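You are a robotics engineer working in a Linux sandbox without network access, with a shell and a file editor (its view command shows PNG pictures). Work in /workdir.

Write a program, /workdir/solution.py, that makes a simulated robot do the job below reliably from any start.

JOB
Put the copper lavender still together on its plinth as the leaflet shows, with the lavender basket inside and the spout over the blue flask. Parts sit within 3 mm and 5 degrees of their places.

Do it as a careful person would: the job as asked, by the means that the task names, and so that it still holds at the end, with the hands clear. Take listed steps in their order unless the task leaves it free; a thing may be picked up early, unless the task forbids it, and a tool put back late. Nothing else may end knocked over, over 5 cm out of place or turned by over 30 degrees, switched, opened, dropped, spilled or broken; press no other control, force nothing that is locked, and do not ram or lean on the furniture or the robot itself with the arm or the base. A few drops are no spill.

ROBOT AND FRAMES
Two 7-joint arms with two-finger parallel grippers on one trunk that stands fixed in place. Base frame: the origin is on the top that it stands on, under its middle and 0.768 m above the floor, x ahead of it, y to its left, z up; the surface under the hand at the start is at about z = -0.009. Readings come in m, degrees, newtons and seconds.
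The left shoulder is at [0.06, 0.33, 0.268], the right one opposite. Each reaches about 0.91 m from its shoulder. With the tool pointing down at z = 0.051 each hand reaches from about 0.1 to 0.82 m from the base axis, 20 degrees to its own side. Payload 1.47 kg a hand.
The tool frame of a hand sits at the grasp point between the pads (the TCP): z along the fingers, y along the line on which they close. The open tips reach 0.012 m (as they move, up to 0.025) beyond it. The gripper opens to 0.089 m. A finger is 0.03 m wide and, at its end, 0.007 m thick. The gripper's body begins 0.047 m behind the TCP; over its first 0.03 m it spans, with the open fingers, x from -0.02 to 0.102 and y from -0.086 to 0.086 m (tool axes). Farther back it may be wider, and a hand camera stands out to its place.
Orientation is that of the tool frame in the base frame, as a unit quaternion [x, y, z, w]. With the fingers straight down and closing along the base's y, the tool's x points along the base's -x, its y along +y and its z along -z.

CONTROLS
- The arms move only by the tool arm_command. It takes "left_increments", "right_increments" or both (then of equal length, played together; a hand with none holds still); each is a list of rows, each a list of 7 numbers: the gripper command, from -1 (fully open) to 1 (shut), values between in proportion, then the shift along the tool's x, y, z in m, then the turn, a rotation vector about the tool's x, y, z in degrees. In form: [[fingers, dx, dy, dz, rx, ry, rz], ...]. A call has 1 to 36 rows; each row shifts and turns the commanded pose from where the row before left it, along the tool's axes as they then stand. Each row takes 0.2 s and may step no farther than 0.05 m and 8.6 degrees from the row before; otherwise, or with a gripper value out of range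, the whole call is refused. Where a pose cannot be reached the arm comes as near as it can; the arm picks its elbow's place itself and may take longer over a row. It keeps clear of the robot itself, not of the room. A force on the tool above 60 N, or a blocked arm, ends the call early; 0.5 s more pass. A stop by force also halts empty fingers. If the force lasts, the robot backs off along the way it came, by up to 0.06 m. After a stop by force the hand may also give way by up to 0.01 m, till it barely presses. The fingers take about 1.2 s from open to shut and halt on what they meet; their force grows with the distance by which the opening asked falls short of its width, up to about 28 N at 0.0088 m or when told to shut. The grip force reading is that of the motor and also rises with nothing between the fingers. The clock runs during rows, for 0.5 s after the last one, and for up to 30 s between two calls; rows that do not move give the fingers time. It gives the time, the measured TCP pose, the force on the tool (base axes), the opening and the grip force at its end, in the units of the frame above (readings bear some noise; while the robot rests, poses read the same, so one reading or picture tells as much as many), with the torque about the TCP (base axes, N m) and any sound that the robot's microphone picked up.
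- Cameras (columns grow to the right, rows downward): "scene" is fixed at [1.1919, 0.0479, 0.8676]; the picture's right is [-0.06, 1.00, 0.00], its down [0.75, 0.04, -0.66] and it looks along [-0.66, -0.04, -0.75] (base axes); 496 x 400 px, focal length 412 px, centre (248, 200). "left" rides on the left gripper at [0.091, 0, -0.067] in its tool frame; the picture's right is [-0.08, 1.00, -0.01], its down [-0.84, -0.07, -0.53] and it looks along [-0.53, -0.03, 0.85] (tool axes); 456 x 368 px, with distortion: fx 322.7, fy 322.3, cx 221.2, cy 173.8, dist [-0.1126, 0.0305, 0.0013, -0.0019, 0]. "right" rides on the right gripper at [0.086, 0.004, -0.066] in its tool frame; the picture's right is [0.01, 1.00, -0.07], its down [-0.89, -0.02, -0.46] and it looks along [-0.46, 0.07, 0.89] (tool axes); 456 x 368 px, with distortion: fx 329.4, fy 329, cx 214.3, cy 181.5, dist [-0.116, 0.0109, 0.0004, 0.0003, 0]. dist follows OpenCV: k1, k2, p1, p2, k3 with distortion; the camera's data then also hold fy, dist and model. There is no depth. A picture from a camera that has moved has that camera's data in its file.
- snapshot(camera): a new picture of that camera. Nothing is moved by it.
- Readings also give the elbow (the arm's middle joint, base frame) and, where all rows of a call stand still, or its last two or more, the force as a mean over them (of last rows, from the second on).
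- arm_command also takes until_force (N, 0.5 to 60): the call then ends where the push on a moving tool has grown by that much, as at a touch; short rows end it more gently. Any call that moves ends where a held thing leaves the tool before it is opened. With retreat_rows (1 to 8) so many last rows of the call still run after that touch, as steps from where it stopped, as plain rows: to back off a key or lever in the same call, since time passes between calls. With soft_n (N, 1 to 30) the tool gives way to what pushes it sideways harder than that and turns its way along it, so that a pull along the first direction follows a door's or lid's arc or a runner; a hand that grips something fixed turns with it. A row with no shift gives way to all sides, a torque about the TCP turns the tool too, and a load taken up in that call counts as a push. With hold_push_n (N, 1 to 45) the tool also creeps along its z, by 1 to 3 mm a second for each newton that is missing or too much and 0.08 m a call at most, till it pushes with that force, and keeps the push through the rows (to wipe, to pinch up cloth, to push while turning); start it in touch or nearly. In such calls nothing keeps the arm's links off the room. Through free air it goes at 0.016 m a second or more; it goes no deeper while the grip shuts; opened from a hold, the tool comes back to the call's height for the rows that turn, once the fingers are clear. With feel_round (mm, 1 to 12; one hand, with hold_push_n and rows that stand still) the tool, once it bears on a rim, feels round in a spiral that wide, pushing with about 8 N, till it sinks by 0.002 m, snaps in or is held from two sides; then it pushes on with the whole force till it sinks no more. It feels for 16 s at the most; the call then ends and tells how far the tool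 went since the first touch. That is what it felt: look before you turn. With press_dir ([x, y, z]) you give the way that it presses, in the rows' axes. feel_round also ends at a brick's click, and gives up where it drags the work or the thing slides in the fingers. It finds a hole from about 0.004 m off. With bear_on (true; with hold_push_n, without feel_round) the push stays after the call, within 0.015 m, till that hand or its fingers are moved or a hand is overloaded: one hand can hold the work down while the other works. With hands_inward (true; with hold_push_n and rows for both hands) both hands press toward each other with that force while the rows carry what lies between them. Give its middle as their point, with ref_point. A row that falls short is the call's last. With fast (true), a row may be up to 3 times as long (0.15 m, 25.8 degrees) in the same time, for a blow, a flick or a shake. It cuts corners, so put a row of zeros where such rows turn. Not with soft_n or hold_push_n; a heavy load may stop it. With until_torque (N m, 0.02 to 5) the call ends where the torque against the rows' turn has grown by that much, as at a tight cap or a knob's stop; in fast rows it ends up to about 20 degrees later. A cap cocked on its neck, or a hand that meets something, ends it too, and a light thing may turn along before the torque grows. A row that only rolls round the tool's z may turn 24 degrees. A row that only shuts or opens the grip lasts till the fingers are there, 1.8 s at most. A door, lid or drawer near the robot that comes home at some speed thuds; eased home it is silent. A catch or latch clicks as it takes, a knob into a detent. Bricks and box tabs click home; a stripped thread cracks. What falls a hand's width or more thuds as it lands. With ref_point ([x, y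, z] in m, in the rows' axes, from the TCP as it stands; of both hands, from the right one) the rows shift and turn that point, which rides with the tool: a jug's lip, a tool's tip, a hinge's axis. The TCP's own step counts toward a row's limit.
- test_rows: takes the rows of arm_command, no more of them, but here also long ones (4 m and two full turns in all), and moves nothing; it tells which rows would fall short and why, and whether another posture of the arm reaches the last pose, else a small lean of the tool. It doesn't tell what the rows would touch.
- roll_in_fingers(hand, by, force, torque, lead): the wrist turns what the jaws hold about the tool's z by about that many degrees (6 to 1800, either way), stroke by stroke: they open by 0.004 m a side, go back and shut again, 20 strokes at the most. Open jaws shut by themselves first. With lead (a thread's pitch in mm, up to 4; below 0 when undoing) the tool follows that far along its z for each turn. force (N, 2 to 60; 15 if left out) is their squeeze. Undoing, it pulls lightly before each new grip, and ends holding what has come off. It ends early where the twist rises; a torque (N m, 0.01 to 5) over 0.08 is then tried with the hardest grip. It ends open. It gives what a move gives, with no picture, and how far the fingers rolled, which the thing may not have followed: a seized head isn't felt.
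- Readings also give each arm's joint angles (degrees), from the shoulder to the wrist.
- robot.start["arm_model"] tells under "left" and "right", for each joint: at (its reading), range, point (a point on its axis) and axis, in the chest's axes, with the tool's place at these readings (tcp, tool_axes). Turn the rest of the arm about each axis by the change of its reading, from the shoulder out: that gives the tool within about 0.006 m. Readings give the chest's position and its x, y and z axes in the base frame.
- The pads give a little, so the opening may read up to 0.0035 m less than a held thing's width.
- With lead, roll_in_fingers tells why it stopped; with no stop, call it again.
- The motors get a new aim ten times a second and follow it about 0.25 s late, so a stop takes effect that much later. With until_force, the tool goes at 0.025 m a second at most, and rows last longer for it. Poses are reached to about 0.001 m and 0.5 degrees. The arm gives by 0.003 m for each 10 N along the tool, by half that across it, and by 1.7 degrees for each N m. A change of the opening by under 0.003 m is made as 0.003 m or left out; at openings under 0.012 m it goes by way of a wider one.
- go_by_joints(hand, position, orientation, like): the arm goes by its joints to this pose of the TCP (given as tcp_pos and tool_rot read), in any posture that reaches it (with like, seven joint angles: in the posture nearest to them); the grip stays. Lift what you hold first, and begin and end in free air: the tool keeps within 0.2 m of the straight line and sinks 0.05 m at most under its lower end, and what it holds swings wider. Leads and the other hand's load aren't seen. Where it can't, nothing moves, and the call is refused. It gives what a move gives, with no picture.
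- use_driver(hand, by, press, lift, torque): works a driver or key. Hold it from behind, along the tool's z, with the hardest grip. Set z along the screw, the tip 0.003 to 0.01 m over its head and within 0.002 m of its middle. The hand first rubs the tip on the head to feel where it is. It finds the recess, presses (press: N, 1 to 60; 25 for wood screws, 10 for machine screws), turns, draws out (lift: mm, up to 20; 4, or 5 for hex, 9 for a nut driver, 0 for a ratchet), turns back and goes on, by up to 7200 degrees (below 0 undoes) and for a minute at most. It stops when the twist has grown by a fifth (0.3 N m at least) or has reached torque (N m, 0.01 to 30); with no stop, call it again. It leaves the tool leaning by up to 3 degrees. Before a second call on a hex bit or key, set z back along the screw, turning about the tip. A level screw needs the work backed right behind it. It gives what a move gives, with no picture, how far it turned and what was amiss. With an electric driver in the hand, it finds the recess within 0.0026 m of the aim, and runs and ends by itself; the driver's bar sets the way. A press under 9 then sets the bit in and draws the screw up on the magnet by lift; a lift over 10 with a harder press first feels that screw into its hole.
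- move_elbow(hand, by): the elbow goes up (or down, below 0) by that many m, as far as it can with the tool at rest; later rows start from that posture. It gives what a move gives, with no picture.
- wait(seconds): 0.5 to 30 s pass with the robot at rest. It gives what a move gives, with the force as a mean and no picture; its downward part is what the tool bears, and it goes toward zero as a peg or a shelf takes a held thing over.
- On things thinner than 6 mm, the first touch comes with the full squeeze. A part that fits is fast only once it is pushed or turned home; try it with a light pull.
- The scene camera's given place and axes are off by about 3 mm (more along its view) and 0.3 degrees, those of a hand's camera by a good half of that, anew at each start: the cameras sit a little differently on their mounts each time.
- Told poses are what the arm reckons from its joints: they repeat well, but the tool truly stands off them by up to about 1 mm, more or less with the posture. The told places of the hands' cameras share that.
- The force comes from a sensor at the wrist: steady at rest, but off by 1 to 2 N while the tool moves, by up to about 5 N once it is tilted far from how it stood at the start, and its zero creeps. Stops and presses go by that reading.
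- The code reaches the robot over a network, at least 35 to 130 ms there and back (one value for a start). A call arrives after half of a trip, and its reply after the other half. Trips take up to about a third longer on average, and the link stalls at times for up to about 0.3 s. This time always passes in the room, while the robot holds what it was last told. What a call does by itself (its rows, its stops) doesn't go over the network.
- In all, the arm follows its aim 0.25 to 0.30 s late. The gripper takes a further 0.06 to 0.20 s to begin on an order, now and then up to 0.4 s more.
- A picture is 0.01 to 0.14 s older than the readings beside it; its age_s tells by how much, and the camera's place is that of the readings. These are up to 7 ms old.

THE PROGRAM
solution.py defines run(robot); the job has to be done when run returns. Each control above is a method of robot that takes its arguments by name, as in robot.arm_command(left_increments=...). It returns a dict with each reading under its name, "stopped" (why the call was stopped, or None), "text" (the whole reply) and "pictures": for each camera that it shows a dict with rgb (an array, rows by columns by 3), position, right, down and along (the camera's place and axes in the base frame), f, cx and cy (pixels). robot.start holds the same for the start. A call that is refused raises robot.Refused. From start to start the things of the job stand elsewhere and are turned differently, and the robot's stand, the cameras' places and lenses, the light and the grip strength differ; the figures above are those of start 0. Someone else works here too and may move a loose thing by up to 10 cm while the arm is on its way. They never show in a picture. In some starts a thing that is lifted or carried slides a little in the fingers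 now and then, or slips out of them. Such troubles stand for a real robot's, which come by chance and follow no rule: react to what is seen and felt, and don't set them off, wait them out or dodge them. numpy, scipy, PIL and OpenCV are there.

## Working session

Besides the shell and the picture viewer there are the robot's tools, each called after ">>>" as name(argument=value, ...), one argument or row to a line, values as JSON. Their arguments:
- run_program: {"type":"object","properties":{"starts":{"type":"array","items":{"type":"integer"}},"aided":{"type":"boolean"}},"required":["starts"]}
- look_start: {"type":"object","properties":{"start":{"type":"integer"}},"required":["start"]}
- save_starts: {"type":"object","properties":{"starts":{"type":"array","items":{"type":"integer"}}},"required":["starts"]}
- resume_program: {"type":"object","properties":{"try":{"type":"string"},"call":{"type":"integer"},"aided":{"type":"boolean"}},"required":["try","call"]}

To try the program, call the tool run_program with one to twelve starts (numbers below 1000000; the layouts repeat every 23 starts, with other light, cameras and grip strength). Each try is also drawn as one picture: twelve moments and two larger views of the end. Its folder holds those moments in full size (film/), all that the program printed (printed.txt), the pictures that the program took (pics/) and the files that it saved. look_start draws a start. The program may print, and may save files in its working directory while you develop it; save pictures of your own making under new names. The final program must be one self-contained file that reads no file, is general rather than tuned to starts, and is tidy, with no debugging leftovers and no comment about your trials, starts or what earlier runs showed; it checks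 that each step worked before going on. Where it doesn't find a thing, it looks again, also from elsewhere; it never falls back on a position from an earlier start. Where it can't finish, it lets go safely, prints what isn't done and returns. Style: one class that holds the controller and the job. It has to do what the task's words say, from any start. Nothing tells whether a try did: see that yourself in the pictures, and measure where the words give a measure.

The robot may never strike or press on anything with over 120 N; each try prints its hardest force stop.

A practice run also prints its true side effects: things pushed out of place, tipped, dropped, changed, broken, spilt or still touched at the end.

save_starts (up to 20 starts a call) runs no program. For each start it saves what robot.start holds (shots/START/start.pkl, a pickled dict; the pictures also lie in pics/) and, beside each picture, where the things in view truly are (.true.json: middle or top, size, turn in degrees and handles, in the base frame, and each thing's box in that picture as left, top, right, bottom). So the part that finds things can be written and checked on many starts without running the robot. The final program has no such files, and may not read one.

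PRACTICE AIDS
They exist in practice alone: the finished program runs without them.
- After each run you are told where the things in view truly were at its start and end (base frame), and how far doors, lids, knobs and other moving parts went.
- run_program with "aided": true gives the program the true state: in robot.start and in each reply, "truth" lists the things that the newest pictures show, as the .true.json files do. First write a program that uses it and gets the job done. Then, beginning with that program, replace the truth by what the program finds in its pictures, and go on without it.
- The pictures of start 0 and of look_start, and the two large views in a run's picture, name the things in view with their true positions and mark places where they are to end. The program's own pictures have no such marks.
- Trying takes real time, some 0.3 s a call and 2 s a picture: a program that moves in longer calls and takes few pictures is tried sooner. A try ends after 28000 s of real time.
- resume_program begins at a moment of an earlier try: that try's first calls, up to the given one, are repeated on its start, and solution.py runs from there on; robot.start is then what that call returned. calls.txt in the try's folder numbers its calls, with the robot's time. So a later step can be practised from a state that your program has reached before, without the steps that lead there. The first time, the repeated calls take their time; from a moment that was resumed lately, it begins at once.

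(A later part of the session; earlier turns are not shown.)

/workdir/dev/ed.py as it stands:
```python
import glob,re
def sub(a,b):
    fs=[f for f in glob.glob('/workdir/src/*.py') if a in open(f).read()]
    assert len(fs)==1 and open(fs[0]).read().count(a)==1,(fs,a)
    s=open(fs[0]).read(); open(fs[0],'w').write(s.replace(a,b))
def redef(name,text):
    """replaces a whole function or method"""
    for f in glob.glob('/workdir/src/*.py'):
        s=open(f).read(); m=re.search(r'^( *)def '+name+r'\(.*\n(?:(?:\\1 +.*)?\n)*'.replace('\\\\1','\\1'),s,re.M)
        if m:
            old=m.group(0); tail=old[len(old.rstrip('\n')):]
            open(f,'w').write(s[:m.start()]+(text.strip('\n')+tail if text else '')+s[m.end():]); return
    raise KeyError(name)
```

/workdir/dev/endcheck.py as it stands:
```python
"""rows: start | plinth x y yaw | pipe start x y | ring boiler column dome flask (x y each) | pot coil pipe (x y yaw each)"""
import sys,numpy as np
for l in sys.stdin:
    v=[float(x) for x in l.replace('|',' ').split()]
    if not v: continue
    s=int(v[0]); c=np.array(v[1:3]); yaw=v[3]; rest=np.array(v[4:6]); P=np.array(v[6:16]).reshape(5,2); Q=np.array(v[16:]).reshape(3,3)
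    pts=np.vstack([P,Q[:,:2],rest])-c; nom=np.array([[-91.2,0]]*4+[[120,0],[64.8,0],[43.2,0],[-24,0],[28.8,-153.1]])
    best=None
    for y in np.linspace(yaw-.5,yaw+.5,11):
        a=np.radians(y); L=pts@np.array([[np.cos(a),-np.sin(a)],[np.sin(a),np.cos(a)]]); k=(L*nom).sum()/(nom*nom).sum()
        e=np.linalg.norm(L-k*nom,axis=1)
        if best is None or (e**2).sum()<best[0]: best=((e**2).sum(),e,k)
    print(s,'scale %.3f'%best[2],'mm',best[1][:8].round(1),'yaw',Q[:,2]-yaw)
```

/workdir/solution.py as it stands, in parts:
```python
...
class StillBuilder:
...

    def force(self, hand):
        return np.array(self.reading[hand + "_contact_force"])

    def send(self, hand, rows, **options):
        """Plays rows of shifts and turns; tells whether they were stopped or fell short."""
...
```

>>> run_program(
  starts=[2017,2022,2009,2015,2010,2004],
  aided=true,
)

```text
start 2017: the program ran to its end; ended at 1006 s after 569 calls; force stops 0; side effects: none; picture: runs/035_start2017/film.png
truly, at the start (base frame, m): spirit burner middle [0.583, 0.269, 0.023], turned 10.0 degrees; iron fire ring middle [0.154, 0.002, 0.032], turned 59.0 degrees; copper boiler middle [0.566, 0.452, 0.044], turned -179.0 degrees; copper column middle [0.191, -0.279, 0.038], turned 48.0 degrees; lavender basket middle [0.767, 0.321, 0.038], turned -68.0 degrees; onion dome middle [0.342, -0.135, 0.044], turned -113.0 degrees; blue essence flask middle [0.479, -0.065, 0.03], turned -4.0 degrees; cooling pot middle [0.006, -0.148, 0.042], turned -126.0 degrees; cooling coil middle [0.692, 0.255, 0.063], turned -37.0 degrees; swan neck pipe middle [0.516, 0.047, 0.06], turned 48.0 degrees; leaflet middle [0.37, 0.539, 0.127], turned 46.0 degrees; still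 parts board middle [0.415, 0.098, 0.033], turned 48.0 degrees; still plinth middle [0.379, 0.131, 0.05], turned 48.0 degrees
truly, at the end (base frame, m): iron fire ring middle [0.316, 0.061, 0.049], turned 134.0 degrees; copper boiler middle [0.316, 0.062, 0.105], turned 129.0 degrees; copper column middle [0.316, 0.061, 0.164], turned 1.0 degrees; onion dome middle [0.316, 0.061, 0.224], turned -95.0 degrees; blue essence flask middle [0.462, 0.223, 0.047], turned 149.0 degrees; cooling pot middle [0.424, 0.179, 0.127], turned 47.0 degrees; cooling coil middle [0.409, 0.163, 0.152], turned 48.0 degrees; swan neck pipe middle [0.362, 0.112, 0.246], turned 48.0 degrees; leaflet middle [0.37, 0.539, 0.127], turned 46.0 degrees
Trying again: INJECTED burner.
Trying again: INJECTED boiler.
Trying again: the column slipped out of the fingers.
Trying again: INJECTED dome.
Trying again: the cooling pot has slid too far in the fingers to be carried.

start 2022: the program ran to its end; ended at 1241 s after 701 calls; force stops 0; side effects: none; picture: runs/035_start2022/film.png
truly, at the start (base frame, m): spirit burner middle [0.562, 0.098, 0.021], turned -151.0 degrees; iron fire ring middle [0.229, -0.051, 0.03], turned -121.0 degrees; copper boiler middle [0.662, 0.438, 0.042], turned -32.0 degrees; copper column middle [0.276, -0.24, 0.036], turned -3.0 degrees; lavender basket middle [0.709, 0.268, 0.036], turned 94.0 degrees; onion dome middle [0.343, -0.156, 0.042], turned -152.0 degrees; blue essence flask middle [0.513, 0.038, 0.028], turned 60.0 degrees; cooling pot middle [0.09, -0.167, 0.039], turned -125.0 degrees; cooling coil middle [0.596, 0.322, 0.06], turned -71.0 degrees; swan neck pipe middle [0.493, 0.079, 0.057], turned 51.0 degrees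; leaflet middle [0.325, 0.534, 0.126], turned 60.0 degrees; still parts board middle [0.396, 0.121, 0.031], turned 51.0 degrees; still plinth middle [0.359, 0.15, 0.048], turned 51.0 degrees; rose wine bottle middle [0.828, 0.479, 0.131], turned 150.0 degrees
truly, at the end (base frame, m): iron fire ring middle [0.305, 0.081, 0.047], turned -50.0 degrees; copper boiler middle [0.304, 0.082, 0.1], turned -5.0 degrees; copper column middle [0.304, 0.082, 0.158], turned -24.0 degrees; onion dome middle [0.304, 0.082, 0.215], turned -85.0 degrees; blue essence flask middle [0.432, 0.241, 0.044], turned -131.0 degrees; cooling pot middle [0.399, 0.199, 0.121], turned 52.0 degrees; cooling coil middle [0.386, 0.182, 0.146], turned 50.0 degrees; swan neck pipe middle [0.345, 0.132, 0.237], turned 51.0 degrees; leaflet middle [0.325, 0.534, 0.126], turned 60.0 degrees
Trying again: INJECTED burner.
Trying again: INJECTED fire ring.
Trying again: the column has slid too far in the fingers to be carried.
Trying again: the hand met something on its way to the column.
Trying again: the basket slipped out of the fingers.
Trying again: INJECTED basket.
Trying again: the basket slipped out of the fingers.
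Trying again: INJECTED flask.
Trying again: the cooling pot has slid too far in the fingers to be carried.

start 2009: the program ran to its end; ended at 1172 s after 701 calls; force stops 0; side effects: none; picture: runs/035_start2009/film.png
truly, at the start (base frame, m): spirit burner middle [0.641, 0.157, 0.029], turned 0.0 degrees; iron fire ring middle [0.255, -0.089, 0.038], turned 112.0 degrees; copper boiler middle [0.803, 0.301, 0.051], turned 7.0 degrees; copper column middle [0.233, -0.251, 0.044], turned 146.0 degrees; lavender basket middle [0.706, 0.4, 0.045], turned -100.0 degrees; onion dome middle [0.36, -0.199, 0.051], turned 71.0 degrees; blue essence flask middle [0.586, -0.042, 0.036], turned -64.0 degrees; cooling pot middle [0.136, -0.22, 0.048], turned 168.0 degrees; cooling coil middle [0.545, 0.331, 0.07], turned 136.0 degrees; swan neck pipe middle [0.569, -0.002, 0.067], turned 49.0 degrees; leaflet middle [0.382, 0.477, 0.132], turned 60.0 degrees; still plinth middle [0.436, 0.077, 0.057], turned 49.0 degrees; still parts board middle [0.472, 0.046, 0.04], turned 49.0 degrees
truly, at the end (base frame, m): iron fire ring middle [0.377, 0.009, 0.056], turned 83.0 degrees; copper boiler middle [0.377, 0.009, 0.112], turned -35.0 degrees; copper column middle [0.377, 0.009, 0.173], turned 108.0 degrees; onion dome middle [0.376, 0.01, 0.233], turned 95.0 degrees; blue essence flask middle [0.515, 0.167, 0.054], turned 94.0 degrees; cooling pot middle [0.477, 0.126, 0.134], turned 50.0 degrees; cooling coil middle [0.463, 0.111, 0.16], turned 51.0 degrees; swan neck pipe middle [0.42, 0.06, 0.255], turned 49.0 degrees; leaflet middle [0.382, 0.477, 0.132], turned 60.0 degrees
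Trying again: INJECTED fire ring.
Trying again: the column has slid too far in the fingers to be carried.
Trying again: the basket slipped out of the fingers.
Trying again: the basket slipped out of the fingers.
Trying again: INJECTED flask.
Trying again: the cooling pot has slid too far in the fingers to be carried.
Trying again: INJECTED pipe.

start 2015: the program ran to its end; ended at 1047 s after 630 calls; force stops 0; side effects: none; picture: runs/035_start2015/film.png
truly, at the start (base frame, m): spirit burner middle [0.713, 0.187, 0.017], turned -10.0 degrees; iron fire ring middle [0.483, -0.404, 0.032], turned -84.0 degrees; copper boiler middle [0.514, 0.188, 0.044], turned -141.0 degrees; copper column middle [0.667, -0.563, 0.038], turned -165.0 degrees; lavender basket middle [0.685, 0.103, 0.038], turned -44.0 degrees; onion dome middle [0.585, -0.407, 0.044], turned 104.0 degrees; blue essence flask middle [0.69, -0.034, 0.03], turned 124.0 degrees; cooling pot middle [0.497, -0.561, 0.041], turned 179.0 degrees; cooling coil middle [0.397, 0.165, 0.063], turned 27.0 degrees; swan neck pipe middle [0.651, -0.124, 0.06], turned 93.0 degrees; leaflet middle [0.216, 0.067, 0.127], turned 96.0 degrees; tomato jar lid middle [0.253, -0.293, 0.121], turned to -0.0 degrees (shut 0.0, open 115.0); still plinth middle [0.503, -0.159, 0.05], turned 93.0 degrees; still parts board middle [0.55, -0.157, 0.033], turned 93.0 degrees; tomato jar middle [0.253, -0.294, 0.054], turned -155.0 degrees
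truly, at the end (base frame, m): iron fire ring middle [0.508, -0.248, 0.049], turned -27.0 degrees; copper boiler middle [0.507, -0.248, 0.104], turned -172.0 degrees; copper column middle [0.507, -0.248, 0.162], turned -177.0 degrees; onion dome middle [0.508, -0.248, 0.221], turned 130.0 degrees; blue essence flask middle [0.498, -0.042, 0.047], turned 151.0 degrees; cooling pot middle [0.5, -0.096, 0.125], turned 93.0 degrees; cooling coil middle [0.502, -0.117, 0.15], turned 94.0 degrees; swan neck pipe middle [0.505, -0.183, 0.242], turned 93.0 degrees; rice packet middle [0.231, -0.554, 0.094], turned 34.0 degrees; tomato jar lid middle [0.253, -0.293, 0.121], turned to -0.0 degrees (shut 0.0, open 115.0); tomato jar clasp middle [0.23, -0.244, 0.117], turned to 0.0 degrees (shut 0.0, open 85.0); pepper mill middle [0.472, -0.7, 0.091], turned -77.0 degrees; tomato jar middle [0.253, -0.294, 0.054], turned -155.0 degrees
truly, parts that move: tomato jar lid turns from 0 (shut) to 115 (open) degrees: -0 at the start, -0 to -0 on the way, -0 at the end; tomato jar clasp turns from 0 (shut) to 85 (open) degrees: 0 at the start, 0 to 0 on the way, 0 at the end; brown carton back bottom flap turns from 90 (shut) to 0 (open) degrees: 0 at the start, 0 to 0 on the way, 0 at the end
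Trying again: INJECTED boiler.
Trying again: the column has slid too far in the fingers to be carried.
Trying again: INJECTED basket.
Trying again: INJECTED dome.
Trying again: the cooling pot has slid too far in the fingers to be carried.
Trying again: INJECTED coil.

start 2010: the program ran to its end; ended at 1135 s after 658 calls; force stops 0; side effects: none; picture: runs/035_start2010/film.png
truly, at the start (base frame, m): spirit burner middle [0.53, 0.063, 0.025], turned -50.0 degrees; iron fire ring middle [0.143, -0.073, 0.035], turned 100.0 degrees; copper boiler middle [0.668, 0.309, 0.047], turned -98.0 degrees; copper column middle [0.141, -0.26, 0.04], turned 168.0 degrees; lavender basket middle [0.679, 0.205, 0.041], turned -79.0 degrees; onion dome middle [0.231, -0.248, 0.047], turned -9.0 degrees; blue essence flask middle [0.563, -0.02, 0.032], turned -24.0 degrees; cooling pot middle [0.067, -0.177, 0.044], turned 156.0 degrees; cooling coil middle [0.773, 0.199, 0.066], turned 111.0 degrees; swan neck pipe middle [0.509, -0.017, 0.063], turned 41.0 degrees; leaflet middle [0.432, 0.501, 0.129], turned 54.0 degrees; still plinth middle [0.382, 0.082, 0.053], turned 41.0 degrees; still parts board middle [0.415, 0.045, 0.036], turned 41.0 degrees; pestle middle [0.205, 0.579, 0.076], turned 36.0 degrees
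truly, at the end (base frame, m): iron fire ring middle [0.312, 0.019, 0.052], turned 149.0 degrees; copper boiler middle [0.313, 0.019, 0.108], turned -145.0 degrees; copper column middle [0.313, 0.019, 0.168], turned 94.0 degrees; onion dome middle [0.313, 0.019, 0.227], turned -74.0 degrees; blue essence flask middle [0.475, 0.164, 0.05], turned 105.0 degrees; cooling pot middle [0.432, 0.125, 0.13], turned 41.0 degrees; cooling coil middle [0.416, 0.111, 0.155], turned 41.0 degrees; swan neck pipe middle [0.364, 0.066, 0.249], turned 42.0 degrees; leaflet middle [0.432, 0.501, 0.129], turned 54.0 degrees; pestle middle [0.205, 0.579, 0.076], turned 36.0 degrees
truly, parts that move: brown carton front bottom flap turns from 90 (shut) to 0 (open) degrees: 0 at the start, 0 to 0 on the way, 0 at the end; brown carton back bottom flap turns from 90 (shut) to 0 (open) degrees: 0 at the start, 0 to 0 on the way, 0 at the end
Trying again: INJECTED fire ring.
Trying again: INJECTED dome.
Trying again: the column has slid too far in the fingers to be carried.
Trying again: INJECTED flask.
Trying again: the cooling pot has slid too far in the fingers to be carried.
Trying again: INJECTED pipe.

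start 2004: the program ran to its end; ended at 1140 s after 661 calls; force stops 0; side effects: none; picture: runs/035_start2004/film.png
truly, at the start (base frame, m): spirit burner middle [0.648, 0.105, 0.024], turned 176.0 degrees; iron fire ring middle [0.195, -0.037, 0.033], turned -31.0 degrees; copper boiler middle [0.702, 0.337, 0.045], turned 89.0 degrees; copper column middle [0.206, -0.314, 0.038], turned -27.0 degrees; lavender basket middle [0.781, 0.084, 0.039], turned 1.0 degrees; onion dome middle [0.39, -0.241, 0.045], turned -127.0 degrees; blue essence flask middle [0.559, -0.176, 0.019], turned -63.0 degrees; cooling pot middle [0.177, -0.213, 0.042], turned 78.0 degrees; cooling coil middle [0.604, 0.273, 0.063], turned -69.0 degrees; swan neck pipe middle [0.564, -0.049, 0.06], turned 39.0 degrees; still plinth middle [0.447, 0.051, 0.051], turned 39.0 degrees; still parts board middle [0.477, 0.014, 0.034], turned 39.0 degrees; leaflet middle [0.448, 0.483, 0.128], turned 28.0 degrees
truly, at the end (base frame, m): iron fire ring middle [0.378, -0.006, 0.05], turned -59.0 degrees; copper boiler middle [0.378, -0.005, 0.104], turned 49.0 degrees; copper column middle [0.378, -0.005, 0.161], turned 38.0 degrees; onion dome middle [0.378, -0.005, 0.219], turned -95.0 degrees; blue essence flask middle [0.539, 0.126, 0.047], turned 10.0 degrees; cooling pot middle [0.496, 0.092, 0.125], turned 40.0 degrees; cooling coil middle [0.48, 0.079, 0.15], turned 42.0 degrees; swan neck pipe middle [0.429, 0.037, 0.241], turned 39.0 degrees; leaflet middle [0.448, 0.483, 0.128], turned 28.0 degrees
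truly, parts that move: brown carton back bottom flap turns from 90 (shut) to 0 (open) degrees: 0 at the start, 0 to 0 on the way, 0 at the end; brown carton back wall turns from 90 (shut) to 0 (open) degrees: 178 at the start, 178 to 178 on the way, 178 at the end
Trying again: INJECTED boiler.
Trying again: the column has slid too far in the fingers to be carried.
Trying again: INJECTED basket.
Trying again: INJECTED dome.
Trying again: the cooling pot does not look to be where it was.
Trying again: the cooling pot has slid too far in the fingers to be carried.
Trying again: INJECTED coil.
```

```bash
cd /workdir; for d in runs/035_*; do echo "== $d thuds $(grep -c thud $d/replies.txt)"; grep "haven:.* [1-3] \[\|NONE\|swing_over\|send:" $d/log.txt | cut -c1-170; grep thud $d/replies.txt | cut -c1-110; done; grep -A4 "INJECT slide column" runs/035_start2017/log.txt | cut -c1-200; python3 dev/build.py; grep -n "open(\|pickle\|_pk\|truth\|hook\|INJECT" solution.py; awk 'length>120' solution.py | wc -l; cp solution.py dev/solution_036.py; rm -rf dev/src_036; cp -r src dev/src_036
python3 - <<'EOF'
import ast,re
s=open('/workdir/solution.py').read(); t=ast.parse(s)
names=[n.name for n in ast.walk(t) if isinstance(n,(ast.FunctionDef,ast.ClassDef))]+[x.id for n in t.body if isinstance(n,ast.Assign) for tg in n.targets for x in ast.walk(tg) if isinstance(x,ast.Name)]+[a.asname or a.name for n in t.body if isinstance(n,(ast.Import,ast.ImportFrom)) for a in n.names]
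used=[n.id for n in ast.walk(t) if isinstance(n,ast.Name) and isinstance(n.ctx,ast.Load)]
attrs=[n.attr for n in ast.walk(t) if isinstance(n,ast.Attribute)]
methods=[f.name for c in t.body if isinstance(c,ast.ClassDef) for f in c.body if isinstance(f,ast.FunctionDef)]
print('unused',[n for n in names if (n not in attrs if n in methods else n not in used)])
EOF
```

```text
== runs/035_start2004 thuds 0
== runs/035_start2009 thuds 1
[338s v53 cpu0.4] haven:column 1 [ 275.6 -284.5   12.1] sink 0
   MISHAP ['', 'work:', 'put:basket', 'send:left'] the basket slipped out of the fingers
   MISHAP ['', 'work:', 'pick:basket', 'send:right'] the basket slipped out of the fingers
252 arm_command [27] ['put:basket', 'send:left'] ['left_increments'] stopped=stopped in row 19 (left hand): th
== runs/035_start2010 thuds 0
== runs/035_start2015 thuds 0
== runs/035_start2017 thuds 0
   MISHAP ['', 'work:', 'pick:column', 'send:left'] the column slipped out of the fingers
[770s v111 cpu0.3] haven:cooling pot 1 [ 232.6 -153.5    6.1] sink 0
== runs/035_start2022 thuds 2
   MISHAP ['', 'work:', 'put:basket', 'send:left'] the basket slipped out of the fingers
   MISHAP ['', 'work:', 'put:basket', 'send:right'] the basket slipped out of the fingers
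307 arm_command [22] ['put:basket', 'send:left'] ['left_increments'] stopped=stopped in row 17 (left hand): th
380 arm_command [22] ['put:basket', 'send:right'] ['right_increments'] stopped=stopped in row 21 (right hand):
   INJECT slide column 33.1
   MISHAP ['', 'work:', 'pick:column', 'send:left'] the column slipped out of the fingers
[416s v60 cpu1.2] check_still: ['burner', 'fire ring', 'boiler'] [55. 60.] q 0.60/2
[426s v62 cpu2.4] seek:column err [1.5 0.1 0.2] tilt 0.4/0 at [ 213 -285    6] tilt 0.4 q 0.49/20
[443s v64 cpu0.9] inspect:column err [ 0.4 -0.1  0.7] tilt 0.0/0 at [ 212 -286    6] tilt 0.0 q 0.55/1
2204 lines
0
unused ['__init__', 'force']
```

```bash
cd /workdir && grep -B9 -A4 "haven:column 1" runs/035_start2009/log.txt | cut -c1-190; echo; grep -B9 -A4 "haven:cooling pot 1" runs/035_start2017/log.txt | cut -c1-190
```

```text
[316s v48 cpu1.2] inspect:column err [-0.9 -0.2  1. ] tilt 0.0/0 at [ 232 -251   12] tilt 0.0 q 0.61/1
[316s v48 cpu1.5] choose_grasp:column goals 24 cost 1.3 left lean 15 w 55.4 grip [12.1  0.  52.9]
   INJECT slide column 26.3
[334s v51 cpu0.4] see_held:column err [-0.4 -0.3  1.1] tilt 0.1/0 grip [20.8  0.2 78.2] [-165.   15.   -0.] w 56.0 q [62. 15. 16. 20.  6. 16. 27. 60.]
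   MISHAP ['', 'work:', 'pick:column'] the column has slid too far in the fingers to be carried
[336s v52 cpu0.1] see_held:column err [-0.4 -0.3  1.1] tilt 0.1/0 grip [20.8  0.2 78.2] [-165.   15.   -0.] w 56.0 q [61.]
[336s v52 cpu0.3] haven:column 0 [ 232.6 -251.7   12.5] sink 0.0
   MISHAP ['', 'work:', 'recover:column', 'put:column'] INJECTED column
[338s v53 cpu0.1] see_held:column err [ 0.4 -0.7  0.6] tilt 0.2/0 grip [21.   0.2 78.1] [-165.   15.   -0.] w 56.0 q [60.]
[338s v53 cpu0.4] haven:column 1 [ 275.6 -284.5   12.1] sink 0
[342s v54 cpu0.1] see_held:column err [-0.3 -0.2  0.6] tilt 0.2/0 grip [20.9  0.7 78.2] [-165.    14.9    0.1] w 56.0 q [61.]
[347s v54 cpu0.0] lower:left 16.6
[359s v56 cpu0.8] inspect:column err [-0.8  0.2  1.1] tilt 0.0/0 at [ 275 -284   12] tilt 0.0 q 0.63/1
[359s v56 cpu0.9] choose_grasp:column goals 24 cost 0.7 left lean 10 w 55.4 grip [ 8.1 -0.  53.8]

[723s v106 cpu2.6] choose_grasp:cooling pot goals 96 cost 17.4 left lean 50 w 74.7 grip [41.4 -0.  37.8]
[739s v106 cpu0.0] right_arm:right still 0.08 [  2.1 -31.2 -24.2 110.5 -12.2  98.2  14.2]
   INJECT slide cooling pot 21.8
[765s v109 cpu0.6] see_held:cooling pot err [-1.  -1.9 -0.2] tilt 0.9/0 dyaw -0.3 grip [58.8  0.3 51.4] [60.2 50.8 -0.9] w 76.3 q [46.  7.  6. 13.  3.  3. 37. 23. 21.  4.  1.  1.]
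   MISHAP ['', 'work:', 'pick:cooling pot'] the cooling pot has slid too far in the fingers to be carried
[766s v110 cpu0.5] see_held:cooling pot err [-0.9 -1.9 -0.2] tilt 0.9/0 dyaw -0.2 grip [58.8  0.2 51.4] [60.4 50.8 -1. ] w 76.3 q [43. 32. 22. 20. 12. 16.  7.  5.]
[766s v110 cpu0.3] haven:cooling pot 0 [156.1 -84.4   6.1] sink 0
   MISHAP ['', 'work:', 'recover:cooling pot', 'put:cooling pot'] INJECTED cooling pot
[770s v111 cpu0.5] see_held:cooling pot err [-1.3 -1.1  0.5] tilt 0.9/1 dyaw -0.4 grip [58.2  0.3 51.1] [60.5 50.1 -0.8] w 76.3 q [33. 18. 14. 12. 10. 13.  4.  2.]
[770s v111 cpu0.3] haven:cooling pot 1 [ 232.6 -153.5    6.1] sink 0
[774s v112 cpu0.5] see_held:cooling pot err [-0.6 -1.   0.1] tilt 1.3/1 dyaw 0.1 grip [58.3  0.2 51.2] [60.5 51.1 -0.2] w 76.3 q [35. 19. 17. 15. 19. 16.  3.  2.]
[780s v112 cpu0.0] lower:left 15.7
[800s v115 cpu2.0] inspect:cooling pot err [-1.2 -0.2  0.1] tilt 0.0/0 dyaw 0.0 at [ 233 -153    6] tilt 0.0 q 0.61/1
[800s v115 cpu1.0] choose_grasp:cooling pot goals 1 cost 1.4 left lean 10 w 74.7 grip [-9.4 -0.  56.3]
```

```bash
cd /workdir/dev && python3 - <<'EOF'
from ed import *
sub('''    def force(self, hand):
        return np.array(self.reading[hand + "_contact_force"])

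''','')
EOF
cd /workdir; python3 dev/build.py; grep -n "self.force\|open(\|pickle\|truth\|hook\|INJECT" solution.py; cp solution.py dev/solution_036.py; rm -rf dev/src_036; cp -r src dev/src_036
```

```text
2201 lines
```

>>> run_program(
  starts=[1036,1037,1038,1039,1040,1041,1042,1043,1044,1045,1046,1051],
)

```text
start 1036: the program ran to its end; ended at 755 s after 415 calls; force stops 0; side effects: none; picture: runs/036_start1036/film.png
truly, at the start (base frame, m): spirit burner middle [0.725, 0.103, 0.022], turned 90.0 degrees; iron fire ring middle [0.241, -0.082, 0.031], turned -166.0 degrees; copper boiler middle [0.658, 0.418, 0.043], turned -31.0 degrees; copper column middle [0.222, -0.318, 0.037], turned 101.0 degrees; lavender basket middle [0.764, 0.241, 0.037], turned -76.0 degrees; onion dome middle [0.385, -0.319, 0.043], turned 31.0 degrees; blue essence flask middle [0.483, -0.165, 0.029], turned 71.0 degrees; cooling pot middle [0.294, -0.218, 0.04], turned 39.0 degrees; cooling coil middle [0.549, 0.244, 0.061], turned 113.0 degrees; swan neck pipe middle [0.565, -0.023, 0.059], turned 50.0 degrees; leaflet middle [0.42, 0.482, 0.127], turned 40.0 degrees; still plinth middle [0.425, 0.055, 0.049], turned 50.0 degrees; still parts board middle [0.463, 0.024, 0.032], turned 50.0 degrees; rusk packet middle [0.376, 0.761, 0.086], turned 36.0 degrees
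truly, at the end (base frame, m): iron fire ring middle [0.364, -0.016, 0.048], turned -128.0 degrees; copper boiler middle [0.364, -0.016, 0.102], turned -71.0 degrees; copper column middle [0.365, -0.016, 0.159], turned 38.0 degrees; onion dome middle [0.365, -0.016, 0.217], turned 56.0 degrees; blue essence flask middle [0.504, 0.151, 0.045], turned 54.0 degrees; cooling pot middle [0.467, 0.107, 0.123], turned 50.0 degrees; cooling coil middle [0.453, 0.091, 0.148], turned 49.0 degrees; swan neck pipe middle [0.409, 0.037, 0.238], turned 50.0 degrees; leaflet middle [0.42, 0.482, 0.127], turned 40.0 degrees; pestle middle [0.229, -0.538, 0.074], turned 107.0 degrees; rusk packet middle [0.376, 0.761, 0.086], turned 36.0 degrees
Trying again: the fingers did not close on the flask as they should.

start 1037: the program ran to its end; ended at 806 s after 461 calls; force stops 0; side effects: none; picture: runs/036_start1037/film.png
truly, at the start (base frame, m): spirit burner middle [0.597, -0.016, 0.021], turned -11.0 degrees; iron fire ring middle [0.189, -0.066, 0.029], turned 129.0 degrees; copper boiler middle [0.601, 0.324, 0.041], turned 35.0 degrees; copper column middle [0.298, -0.322, 0.035], turned 175.0 degrees; lavender basket middle [0.773, 0.184, 0.036], turned 51.0 degrees; onion dome middle [0.308, -0.201, 0.041], turned -97.0 degrees; blue essence flask middle [0.41, -0.077, 0.027], turned -165.0 degrees; cooling pot middle [0.127, -0.195, 0.039], turned -7.0 degrees; cooling coil middle [0.689, 0.229, 0.06], turned -80.0 degrees; swan neck pipe middle [0.544, -0.003, 0.057], turned 49.0 degrees; leaflet middle [0.344, 0.472, 0.125], turned 51.0 degrees; still parts board middle [0.445, 0.044, 0.031], turned 49.0 degrees; still plinth middle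 [0.408, 0.076, 0.047], turned 49.0 degrees
truly, at the end (base frame, m): iron fire ring middle [0.349, 0.005, 0.046], turned 177.0 degrees; copper boiler middle [0.348, 0.005, 0.1], turned -15.0 degrees; copper column middle [0.348, 0.006, 0.157], turned 100.0 degrees; onion dome middle [0.348, 0.005, 0.215], turned -83.0 degrees; blue essence flask middle [0.487, 0.168, 0.044], turned -66.0 degrees; cooling pot middle [0.45, 0.125, 0.121], turned 50.0 degrees; cooling coil middle [0.437, 0.108, 0.146], turned 49.0 degrees; swan neck pipe middle [0.393, 0.057, 0.236], turned 49.0 degrees; leaflet middle [0.344, 0.472, 0.125], turned 51.0 degrees
truly, parts that move: olive jar lid turns from 0 (shut) to 115 (open) degrees: -0 at the start, -0 to -0 on the way, -0 at the end; olive jar clasp turns from 0 (shut) to 85 (open) degrees: 0 at the start, 0 to 0 on the way, 0 at the end; brown carton left bottom flap turns from 90 (shut) to 0 (open) degrees: 0 at the start, 0 to 0 on the way, 0 at the end; brown carton front bottom flap turns from 90 (shut) to 0 (open) degrees: 0 at the start, 0 to 0 on the way, 0 at the end
Trying again: the burner slipped out of the fingers.

start 1038: the program ran to its end; ended at 743 s after 417 calls; force stops 0; side effects: none; picture: runs/036_start1038/film.png
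truly, at the start (base frame, m): spirit burner middle [0.648, 0.105, 0.024], turned 176.0 degrees; iron fire ring middle [0.195, -0.037, 0.033], turned -31.0 degrees; copper boiler middle [0.702, 0.337, 0.045], turned 89.0 degrees; copper column middle [0.206, -0.314, 0.038], turned -27.0 degrees; lavender basket middle [0.781, 0.084, 0.039], turned 1.0 degrees; onion dome middle [0.39, -0.241, 0.045], turned -127.0 degrees; blue essence flask middle [0.546, -0.161, 0.019], turned -63.0 degrees; cooling pot middle [0.177, -0.213, 0.042], turned 78.0 degrees; cooling coil middle [0.604, 0.273, 0.063], turned -69.0 degrees; swan neck pipe middle [0.564, -0.049, 0.06], turned 39.0 degrees; leaflet middle [0.448, 0.483, 0.128], turned 28.0 degrees; still plinth middle [0.447, 0.051, 0.051], turned 39.0 degrees; still parts board middle [0.477, 0.014, 0.034], turned 39.0 degrees
truly, at the end (base frame, m): iron fire ring middle [0.377, -0.007, 0.05], turned -22.0 degrees; copper boiler middle [0.377, -0.007, 0.104], turned 30.0 degrees; copper column middle [0.377, -0.006, 0.161], turned 26.0 degrees; onion dome middle [0.378, -0.005, 0.219], turned -95.0 degrees; blue essence flask middle [0.539, 0.125, 0.047], turned -177.0 degrees; cooling pot middle [0.497, 0.091, 0.125], turned 39.0 degrees; cooling coil middle [0.482, 0.078, 0.15], turned 39.0 degrees; swan neck pipe middle [0.43, 0.036, 0.241], turned 39.0 degrees; leaflet middle [0.448, 0.483, 0.128], turned 28.0 degrees
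truly, parts that move: brown carton back wall turns from 90 (shut) to 0 (open) degrees: 178 at the start, 178 to 178 on the way, 178 at the end; brown carton back bottom flap turns from 90 (shut) to 0 (open) degrees: 0 at the start, 0 to 0 on the way, 0 at the end

start 1039: the program ran to its end; ended at 803 s after 441 calls; force stops 0; side effects: none; picture: runs/036_start1039/film.png
truly, at the start (base frame, m): spirit burner middle [0.674, 0.035, 0.025], turned 101.0 degrees; iron fire ring middle [0.291, -0.123, 0.034], turned 91.0 degrees; copper boiler middle [0.825, 0.292, 0.041], turned -48.0 degrees; copper column middle [0.246, -0.335, 0.04], turned -94.0 degrees; lavender basket middle [0.684, 0.285, 0.04], turned 48.0 degrees; onion dome middle [0.366, -0.237, 0.046], turned -94.0 degrees; blue essence flask middle [0.334, -0.349, 0.032], turned 81.0 degrees; cooling pot middle [0.121, -0.203, 0.043], turned -155.0 degrees; cooling coil middle [0.605, 0.228, 0.064], turned -66.0 degrees; swan neck pipe middle [0.583, -0.082, 0.061], turned 42.0 degrees; leaflet middle [0.421, 0.404, 0.13], turned 32.0 degrees; still parts board middle [0.492, -0.024, 0.036], turned 42.0 degrees; still plinth middle [0.46, 0.011, 0.052], turned 42.0 degrees
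truly, at the end (base frame, m): iron fire ring middle [0.393, -0.05, 0.051], turned 80.0 degrees; copper boiler middle [0.393, -0.05, 0.104], turned 11.0 degrees; copper column middle [0.393, -0.05, 0.162], turned -155.0 degrees; onion dome middle [0.393, -0.05, 0.219], turned -79.0 degrees; blue essence flask middle [0.549, 0.091, 0.049], turned -138.0 degrees; cooling pot middle [0.507, 0.054, 0.125], turned 42.0 degrees; cooling coil middle [0.492, 0.04, 0.15], turned 44.0 degrees; swan neck pipe middle [0.442, -0.004, 0.24], turned 42.0 degrees; leaflet middle [0.421, 0.404, 0.13], turned 32.0 degrees
truly, parts that move: brown carton back bottom flap turns from 90 (shut) to 0 (open) degrees: 0 at the start, 0 to 0 on the way, 0 at the end

start 1040: the program ran to its end; ended at 898 s after 487 calls; force stops 0; side effects: none; picture: runs/036_start1040/film.png
truly, at the start (base frame, m): spirit burner middle [0.681, 0.009, 0.026], turned 74.0 degrees; iron fire ring middle [0.26, -0.114, 0.035], turned -68.0 degrees; copper boiler middle [0.759, 0.401, 0.043], turned -117.0 degrees; copper column middle [0.168, -0.272, 0.041], turned -20.0 degrees; lavender basket middle [0.802, 0.2, 0.042], turned 2.0 degrees; onion dome middle [0.353, -0.193, 0.047], turned 45.0 degrees; blue essence flask middle [0.575, -0.085, 0.033], turned -158.0 degrees; cooling pot middle [0.121, -0.198, 0.045], turned -118.0 degrees; cooling coil middle [0.566, 0.289, 0.067], turned 37.0 degrees; swan neck pipe middle [0.567, -0.036, 0.064], turned 40.0 degrees; leaflet middle [0.457, 0.49, 0.13], turned 35.0 degrees; still plinth middle [0.445, 0.063, 0.054], turned 40.0 degrees; still parts board middle [0.476, 0.026, 0.037], turned 40.0 degrees
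truly, at the end (base frame, m): iron fire ring middle [0.374, 0.004, 0.053], turned -126.0 degrees; copper boiler middle [0.375, 0.003, 0.108], turned -25.0 degrees; copper column middle [0.375, 0.003, 0.168], turned -58.0 degrees; onion dome middle [0.375, 0.003, 0.227], turned 54.0 degrees; blue essence flask middle [0.538, 0.141, 0.05], turned -70.0 degrees; cooling pot middle [0.493, 0.105, 0.13], turned 43.0 degrees; cooling coil middle [0.478, 0.091, 0.156], turned 40.0 degrees; swan neck pipe middle [0.427, 0.047, 0.249], turned 40.0 degrees; leaflet middle [0.457, 0.49, 0.13], turned 35.0 degrees
Trying again: the cooling pot slipped out of the fingers.

start 1041: the program ran to its end; ended at 726 s after 405 calls; force stops 0; side effects: none; picture: runs/036_start1041/film.png
truly, at the start (base frame, m): spirit burner middle [0.605, 0.075, 0.024], turned -127.0 degrees; iron fire ring middle [0.201, -0.013, 0.034], turned -114.0 degrees; copper boiler middle [0.745, 0.36, 0.046], turned -124.0 degrees; copper column middle [0.255, -0.33, 0.04], turned -1.0 degrees; lavender basket middle [0.597, 0.334, 0.04], turned -21.0 degrees; onion dome middle [0.329, -0.243, 0.046], turned 79.0 degrees; blue essence flask middle [0.437, -0.197, 0.031], turned 98.0 degrees; cooling pot middle [0.097, -0.175, 0.044], turned 111.0 degrees; cooling coil middle [0.634, 0.23, 0.066], turned -106.0 degrees; swan neck pipe middle [0.55, -0.037, 0.063], turned 39.0 degrees; still plinth middle [0.427, 0.067, 0.053], turned 39.0 degrees; still parts board middle [0.459, 0.029, 0.035], turned 39.0 degrees; leaflet middle [0.516, 0.483, 0.127], turned 32.0 degrees
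truly, at the end (base frame, m): iron fire ring middle [0.356, 0.008, 0.052], turned -99.0 degrees; copper boiler middle [0.355, 0.008, 0.109], turned -157.0 degrees; copper column middle [0.355, 0.008, 0.171], turned -62.0 degrees; onion dome middle [0.355, 0.008, 0.232], turned 121.0 degrees; blue essence flask middle [0.522, 0.145, 0.049], turned 39.0 degrees; cooling pot middle [0.479, 0.108, 0.132], turned 38.0 degrees; cooling coil middle [0.462, 0.095, 0.158], turned 40.0 degrees; swan neck pipe middle [0.409, 0.051, 0.255], turned 39.0 degrees; leaflet middle [0.516, 0.483, 0.127], turned 32.0 degrees
truly, parts that move: brown carton back wall turns from 90 (shut) to 0 (open) degrees: 178 at the start, 178 to 178 on the way, 178 at the end; brown carton back bottom flap turns from 90 (shut) to 0 (open) degrees: 0 at the start, 0 to 0 on the way, 0 at the end

start 1042: the program ran to its end; ended at 704 s after 409 calls; force stops 0; side effects: none; picture: runs/036_start1042/film.png
truly, at the start (base frame, m): spirit burner middle [0.674, 0.027, 0.019], turned 145.0 degrees; iron fire ring middle [0.184, -0.039, 0.028], turned -113.0 degrees; copper boiler middle [0.695, 0.328, 0.04], turned -174.0 degrees; copper column middle [0.299, -0.31, 0.034], turned -62.0 degrees; lavender basket middle [0.712, 0.157, 0.034], turned 117.0 degrees; onion dome middle [0.288, -0.152, 0.04], turned -159.0 degrees; blue essence flask middle [0.453, -0.142, 0.026], turned -174.0 degrees; cooling pot middle [0.157, -0.209, 0.038], turned -168.0 degrees; cooling coil middle [0.646, 0.222, 0.06], turned 148.0 degrees; swan neck pipe middle [0.559, -0.016, 0.057], turned 47.0 degrees; leaflet middle [0.412, 0.481, 0.123], turned 55.0 degrees; still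 plinth middle [0.428, 0.068, 0.047], turned 47.0 degrees; still parts board middle [0.463, 0.036, 0.03], turned 47.0 degrees
truly, at the end (base frame, m): iron fire ring middle [0.366, 0.001, 0.046], turned -129.0 degrees; copper boiler middle [0.367, 0.001, 0.101], turned 143.0 degrees; copper column middle [0.367, 0.002, 0.16], turned -112.0 degrees; onion dome middle [0.368, 0.003, 0.219], turned -145.0 degrees; blue essence flask middle [0.511, 0.156, 0.043], turned -148.0 degrees; cooling pot middle [0.472, 0.116, 0.123], turned 47.0 degrees; cooling coil middle [0.458, 0.102, 0.148], turned 47.0 degrees; swan neck pipe middle [0.413, 0.053, 0.241], turned 48.0 degrees; leaflet middle [0.412, 0.481, 0.123], turned 55.0 degrees

start 1043: the program ran to its end; ended at 703 s after 402 calls; force stops 0; side effects: none; picture: runs/036_start1043/film.png
truly, at the start (base frame, m): spirit burner middle [0.641, 0.157, 0.029], turned 0.0 degrees; iron fire ring middle [0.255, -0.089, 0.038], turned 112.0 degrees; copper boiler middle [0.803, 0.301, 0.051], turned 7.0 degrees; copper column middle [0.233, -0.251, 0.044], turned 146.0 degrees; lavender basket middle [0.706, 0.4, 0.045], turned -100.0 degrees; onion dome middle [0.36, -0.199, 0.051], turned 71.0 degrees; blue essence flask middle [0.586, -0.042, 0.036], turned -64.0 degrees; cooling pot middle [0.136, -0.22, 0.048], turned 168.0 degrees; cooling coil middle [0.545, 0.331, 0.07], turned 136.0 degrees; swan neck pipe middle [0.569, -0.002, 0.067], turned 49.0 degrees; leaflet middle [0.382, 0.477, 0.132], turned 60.0 degrees; still plinth middle [0.436, 0.077, 0.057], turned 49.0 degrees; still parts board middle [0.472, 0.046, 0.04], turned 49.0 degrees
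truly, at the end (base frame, m): iron fire ring middle [0.376, 0.009, 0.056], turned 126.0 degrees; copper boiler middle [0.376, 0.009, 0.112], turned -39.0 degrees; copper column middle [0.376, 0.009, 0.173], turned 109.0 degrees; onion dome middle [0.376, 0.009, 0.233], turned 88.0 degrees; blue essence flask middle [0.514, 0.166, 0.054], turned 23.0 degrees; cooling pot middle [0.478, 0.126, 0.134], turned 48.0 degrees; cooling coil middle [0.464, 0.11, 0.16], turned 51.0 degrees; swan neck pipe middle [0.419, 0.06, 0.255], turned 49.0 degrees; leaflet middle [0.382, 0.477, 0.132], turned 60.0 degrees

start 1044: the program ran to its end; ended at 873 s after 487 calls; force stops 0; side effects: none; picture: runs/036_start1044/film.png
truly, at the start (base frame, m): spirit burner middle [0.53, 0.063, 0.025], turned -50.0 degrees; iron fire ring middle [0.143, -0.073, 0.035], turned 100.0 degrees; copper boiler middle [0.668, 0.309, 0.047], turned -98.0 degrees; copper column middle [0.141, -0.26, 0.04], turned 168.0 degrees; lavender basket middle [0.679, 0.205, 0.041], turned -79.0 degrees; onion dome middle [0.231, -0.248, 0.047], turned -9.0 degrees; blue essence flask middle [0.563, -0.02, 0.032], turned -24.0 degrees; cooling pot middle [0.067, -0.177, 0.044], turned 156.0 degrees; cooling coil middle [0.773, 0.199, 0.066], turned 111.0 degrees; swan neck pipe middle [0.509, -0.017, 0.063], turned 41.0 degrees; still plinth middle [0.382, 0.082, 0.053], turned 41.0 degrees; leaflet middle [0.432, 0.501, 0.129], turned 54.0 degrees; still parts board middle [0.415, 0.045, 0.036], turned 41.0 degrees
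truly, at the end (base frame, m): iron fire ring middle [0.312, 0.02, 0.052], turned 86.0 degrees; copper boiler middle [0.313, 0.019, 0.108], turned -150.0 degrees; copper column middle [0.313, 0.019, 0.168], turned -160.0 degrees; onion dome middle [0.313, 0.019, 0.227], turned -67.0 degrees; blue essence flask middle [0.475, 0.164, 0.05], turned 69.0 degrees; cooling pot middle [0.432, 0.126, 0.13], turned 41.0 degrees; cooling coil middle [0.415, 0.112, 0.155], turned 41.0 degrees; swan neck pipe middle [0.364, 0.066, 0.249], turned 42.0 degrees; leaflet middle [0.432, 0.501, 0.129], turned 54.0 degrees; pestle middle [0.205, 0.579, 0.076], turned 36.0 degrees
truly, parts that move: brown carton front bottom flap turns from 90 (shut) to 0 (open) degrees: 0 at the start, 0 to 0 on the way, 0 at the end; brown carton back bottom flap turns from 90 (shut) to 0 (open) degrees: 0 at the start, 0 to 0 on the way, 0 at the end
Trying again: the hand met something on its way to the column.

start 1045: the program ran to its end; ended at 762 s after 421 calls; force stops 0; side effects: none; picture: runs/036_start1045/film.png
truly, at the start (base frame, m): spirit burner middle [0.6, 0.107, 0.027], turned 66.0 degrees; iron fire ring middle [0.229, -0.128, 0.036], turned -88.0 degrees; copper boiler middle [0.654, 0.369, 0.048], turned -52.0 degrees; copper column middle [0.243, -0.346, 0.042], turned -14.0 degrees; lavender basket middle [0.73, 0.165, 0.042], turned -52.0 degrees; onion dome middle [0.34, -0.169, 0.048], turned 77.0 degrees; blue essence flask middle [0.468, -0.135, 0.034], turned -164.0 degrees; cooling pot middle [0.115, -0.161, 0.045], turned -118.0 degrees; cooling coil middle [0.598, 0.248, 0.066], turned -170.0 degrees; swan neck pipe middle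 [0.546, -0.025, 0.063], turned 47.0 degrees; still plinth middle [0.411, 0.059, 0.054], turned 47.0 degrees; still parts board middle [0.447, 0.026, 0.037], turned 47.0 degrees; leaflet middle [0.427, 0.477, 0.132], turned 45.0 degrees
truly, at the end (base frame, m): iron fire ring middle [0.348, -0.009, 0.053], turned -15.0 degrees; copper boiler middle [0.348, -0.009, 0.106], turned -97.0 degrees; copper column middle [0.349, -0.009, 0.164], turned -79.0 degrees; onion dome middle [0.349, -0.009, 0.221], turned 91.0 degrees; blue essence flask middle [0.494, 0.15, 0.051], turned -125.0 degrees; cooling pot middle [0.456, 0.108, 0.127], turned 50.0 degrees; cooling coil middle [0.441, 0.092, 0.152], turned 51.0 degrees; swan neck pipe middle [0.395, 0.041, 0.242], turned 48.0 degrees; leaflet middle [0.427, 0.477, 0.132], turned 45.0 degrees; rose wine bottle middle [0.372, 0.711, 0.137], turned -54.0 degrees
truly, parts that move: tomato jar lid turns from 0 (shut) to 115 (open) degrees: -0 at the start, -0 to -0 on the way, -0 at the end; tomato jar clasp turns from 0 (shut) to 85 (open) degrees: 0 at the start, 0 to 0 on the way, 0 at the end; brown carton back bottom flap turns from 90 (shut) to 0 (open) degrees: 0 at the start, 0 to 0 on the way, 0 at the end

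start 1046: the program ran to its end; ended at 886 s after 525 calls; force stops 0; side effects: none; picture: runs/036_start1046/film.png
truly, at the start (base frame, m): spirit burner middle [0.614, 0.005, 0.026], turned 159.0 degrees; iron fire ring middle [0.404, -0.393, 0.035], turned -78.0 degrees; copper boiler middle [0.409, 0.159, 0.047], turned 19.0 degrees; copper column middle [0.494, -0.517, 0.04], turned 158.0 degrees; lavender basket middle [0.633, 0.233, 0.041], turned 18.0 degrees; onion dome middle [0.549, -0.417, 0.047], turned -93.0 degrees; blue essence flask middle [0.702, -0.259, 0.015], turned -93.0 degrees; cooling pot middle [0.386, -0.484, 0.044], turned 1.0 degrees; cooling coil middle [0.58, 0.125, 0.065], turned -10.0 degrees; swan neck pipe middle [0.598, -0.123, 0.063], turned 86.0 degrees; leaflet middle [0.235, 0.168, 0.13], turned 86.0 degrees; still plinth middle [0.448, -0.141, 0.053], turned 86.0 degrees; still parts board middle [0.494, -0.144, 0.036], turned 86.0 degrees
truly, at the end (base frame, m): iron fire ring middle [0.443, -0.229, 0.052], turned 18.0 degrees; copper boiler middle [0.442, -0.23, 0.106], turned -18.0 degrees; copper column middle [0.442, -0.23, 0.164], turned -152.0 degrees; onion dome middle [0.443, -0.231, 0.222], turned -63.0 degrees; blue essence flask middle [0.456, -0.025, 0.049], turned 79.0 degrees; cooling pot middle [0.452, -0.08, 0.127], turned 87.0 degrees; cooling coil middle [0.45, -0.101, 0.152], turned 87.0 degrees; swan neck pipe middle [0.446, -0.166, 0.243], turned 87.0 degrees; rusk packet middle [0.216, -0.658, 0.09], turned 118.0 degrees
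truly, parts that move: brown carton back bottom flap turns from 90 (shut) to 0 (open) degrees: 0 at the start, 0 to 0 on the way, 0 at the end; brown carton front bottom flap turns from 90 (shut) to 0 (open) degrees: 0 at the start, 0 to 0 on the way, 0 at the end; brown carton right bottom flap turns from 90 (shut) to 0 (open) degrees: -0 at the start, -0 to -0 on the way, -0 at the end
Trying again: the column slipped out of the fingers.
Trying again: the dome slipped out of the fingers.

start 1051: the program ran to its end; ended at 1297 s after 680 calls; force stops 0; side effects: none; picture: runs/036_start1051/film.png
truly, at the start (base frame, m): spirit burner middle [0.583, 0.269, 0.023], turned 10.0 degrees; iron fire ring middle [0.154, 0.002, 0.032], turned 59.0 degrees; copper boiler middle [0.566, 0.451, 0.044], turned -179.0 degrees; copper column middle [0.191, -0.279, 0.038], turned 48.0 degrees; lavender basket middle [0.767, 0.321, 0.038], turned -68.0 degrees; onion dome middle [0.341, -0.135, 0.044], turned -113.0 degrees; blue essence flask middle [0.479, -0.065, 0.03], turned -4.0 degrees; cooling pot middle [0.006, -0.148, 0.042], turned -126.0 degrees; cooling coil middle [0.692, 0.255, 0.063], turned -37.0 degrees; swan neck pipe middle [0.516, 0.047, 0.06], turned 48.0 degrees; leaflet middle [0.371, 0.539, 0.127], turned 46.0 degrees; still plinth middle [0.379, 0.131, 0.05], turned 48.0 degrees; still parts board middle [0.415, 0.098, 0.033], turned 48.0 degrees
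truly, at the end (base frame, m): iron fire ring middle [0.317, 0.06, 0.049], turned 32.0 degrees; copper boiler middle [0.317, 0.06, 0.105], turned 134.0 degrees; copper column middle [0.317, 0.06, 0.164], turned 14.0 degrees; onion dome middle [0.317, 0.06, 0.224], turned -94.0 degrees; blue essence flask middle [0.463, 0.223, 0.047], turned 151.0 degrees; cooling pot middle [0.424, 0.18, 0.127], turned 49.0 degrees; cooling coil middle [0.41, 0.163, 0.152], turned 45.0 degrees; swan neck pipe middle [0.363, 0.111, 0.246], turned 48.0 degrees; leaflet middle [0.371, 0.539, 0.127], turned 46.0 degrees
truly, parts that move: tomato jar lid turns from 0 (shut) to 115 (open) degrees: -0 at the start, -0 to -0 on the way, -0 at the end
Trying again: the cooling pot slipped out of the fingers.
Trying again: the coil slipped out of the fingers.
```

```bash
cd /workdir; python3 dev/endcheck.py <<'EOF'
1036 425 55 50 565 -23 364 -16 364 -16 365 -16 365 -16 504 151 467 107 50 453 91 49 409 37 50
1037 408 76 49 544 -3 349 5 348 5 348 6 348 5 487 168 450 125 50 437 108 49 393 57 49
1038 447 51 39 564 -49 377 -7 377 -7 377 -6 378 -5 539 125 497 91 39 482 78 39 430 36 39
1039 460 11 42 583 -82 393 -50 393 -50 393 -50 393 -50 549 91 507 54 42 492 40 44 442 -4 42
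1040 445 63 40 567 -36 374 4 375 3 375 3 375 3 538 141 493 105 43 478 91 40 427 47 40
1041 427 67 39 550 -37 356 8 355 8 355 8 355 8 522 145 479 108 38 462 95 40 409 51 39
1042 428 68 47 559 -16 366 1 367 1 367 2 368 3 511 156 472 116 47 458 102 47 413 53 48
1043 436 77 49 569 -2 376 9 376 9 376 9 376 9 514 166 478 126 48 464 110 51 419 60 49
1044 382 82 41 509 -17 312 20 313 19 313 19 313 19 475 164 432 126 41 415 112 41 364 66 42
1045 411 59 47 546 -25 348 -9 348 -9 349 -9 349 -9 494 150 456 108 50 441 92 51 395 41 48
1046 448 -141 86 598 -123 443 -229 442 -230 442 -230 443 -231 456 -25 452 -80 87 450 -101 87 446 -166 87
1051 379 131 48 516 47 317 60 317 60 317 60 317 60 463 223 424 180 49 410 163 45 363 111 48
EOF
cmp solution.py runs/036_start1051/solution.py && echo same; ls runs/036_start1051/pics | wc -l; ls runs/036_start1051/pics | tail -8; ls runs/036_start1051/film
```

```text
1036 scale 1.028 mm [1.3 1.3 0.9 0.9 1.4 1.2 2.  0.9] yaw [ 0. -1.  0.]
1037 scale 1.011 mm [1.2 0.9 0.2 0.9 0.3 1.  1.4 0.9] yaw [1. 0. 0.]
1038 scale 0.988 mm [1.3 1.3 0.3 1.3 0.7 0.4 1.8 1.4] yaw [0. 0. 0.]
1039 scale 0.993 mm [0.2 0.2 0.2 0.2 0.8 0.7 0.3 1.1] yaw [0. 2. 0.]
1040 scale 1.009 mm [1.  0.5 0.5 0.5 0.7 1.9 0.3 0.6] yaw [3. 0. 0.]
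1041 scale 1.025 mm [1.3 0.4 0.4 0.4 0.2 1.2 0.7 1.1] yaw [-1.  1.  0.]
1042 scale 0.996 mm [0.5 1.1 1.1 2.5 1.6 0.8 2.6 2.8] yaw [0. 0. 1.]
1043 scale 0.993 mm [0.2 0.2 0.2 0.2 0.8 0.8 0.8 1.6] yaw [-1.  2.  0.]
1044 scale 1.029 mm [0.4 1.5 1.5 1.5 0.5 0.2 0.6 0.6] yaw [0. 0. 1.]
1045 scale 1.019 mm [0.6 0.6 0.9 0.9 1.  0.5 0.6 0.5] yaw [3. 4. 1.]
1046 scale 0.971 mm [0.8 0.7 0.7 1.8 0.6 1.8 2.  1.8] yaw [1. 1. 1.]
1051 scale 1.034 mm [1.1 1.1 1.1 1.1 1.4 1.  1.8 1.6] yaw [ 1. -3.  0.]
same
372
716_right.json
716_right.png
719_right.json
719_right.png
722_right.json
722_right.png
725_right.json
725_right.png
00_0s.png
01_79s.png
02_127s.png
03_192s.png
04_295s.png
05_420s.png
06_617s.png
07_710s.png
08_865s.png
09_975s.png
10_1087s.png
11_1297s.png
```

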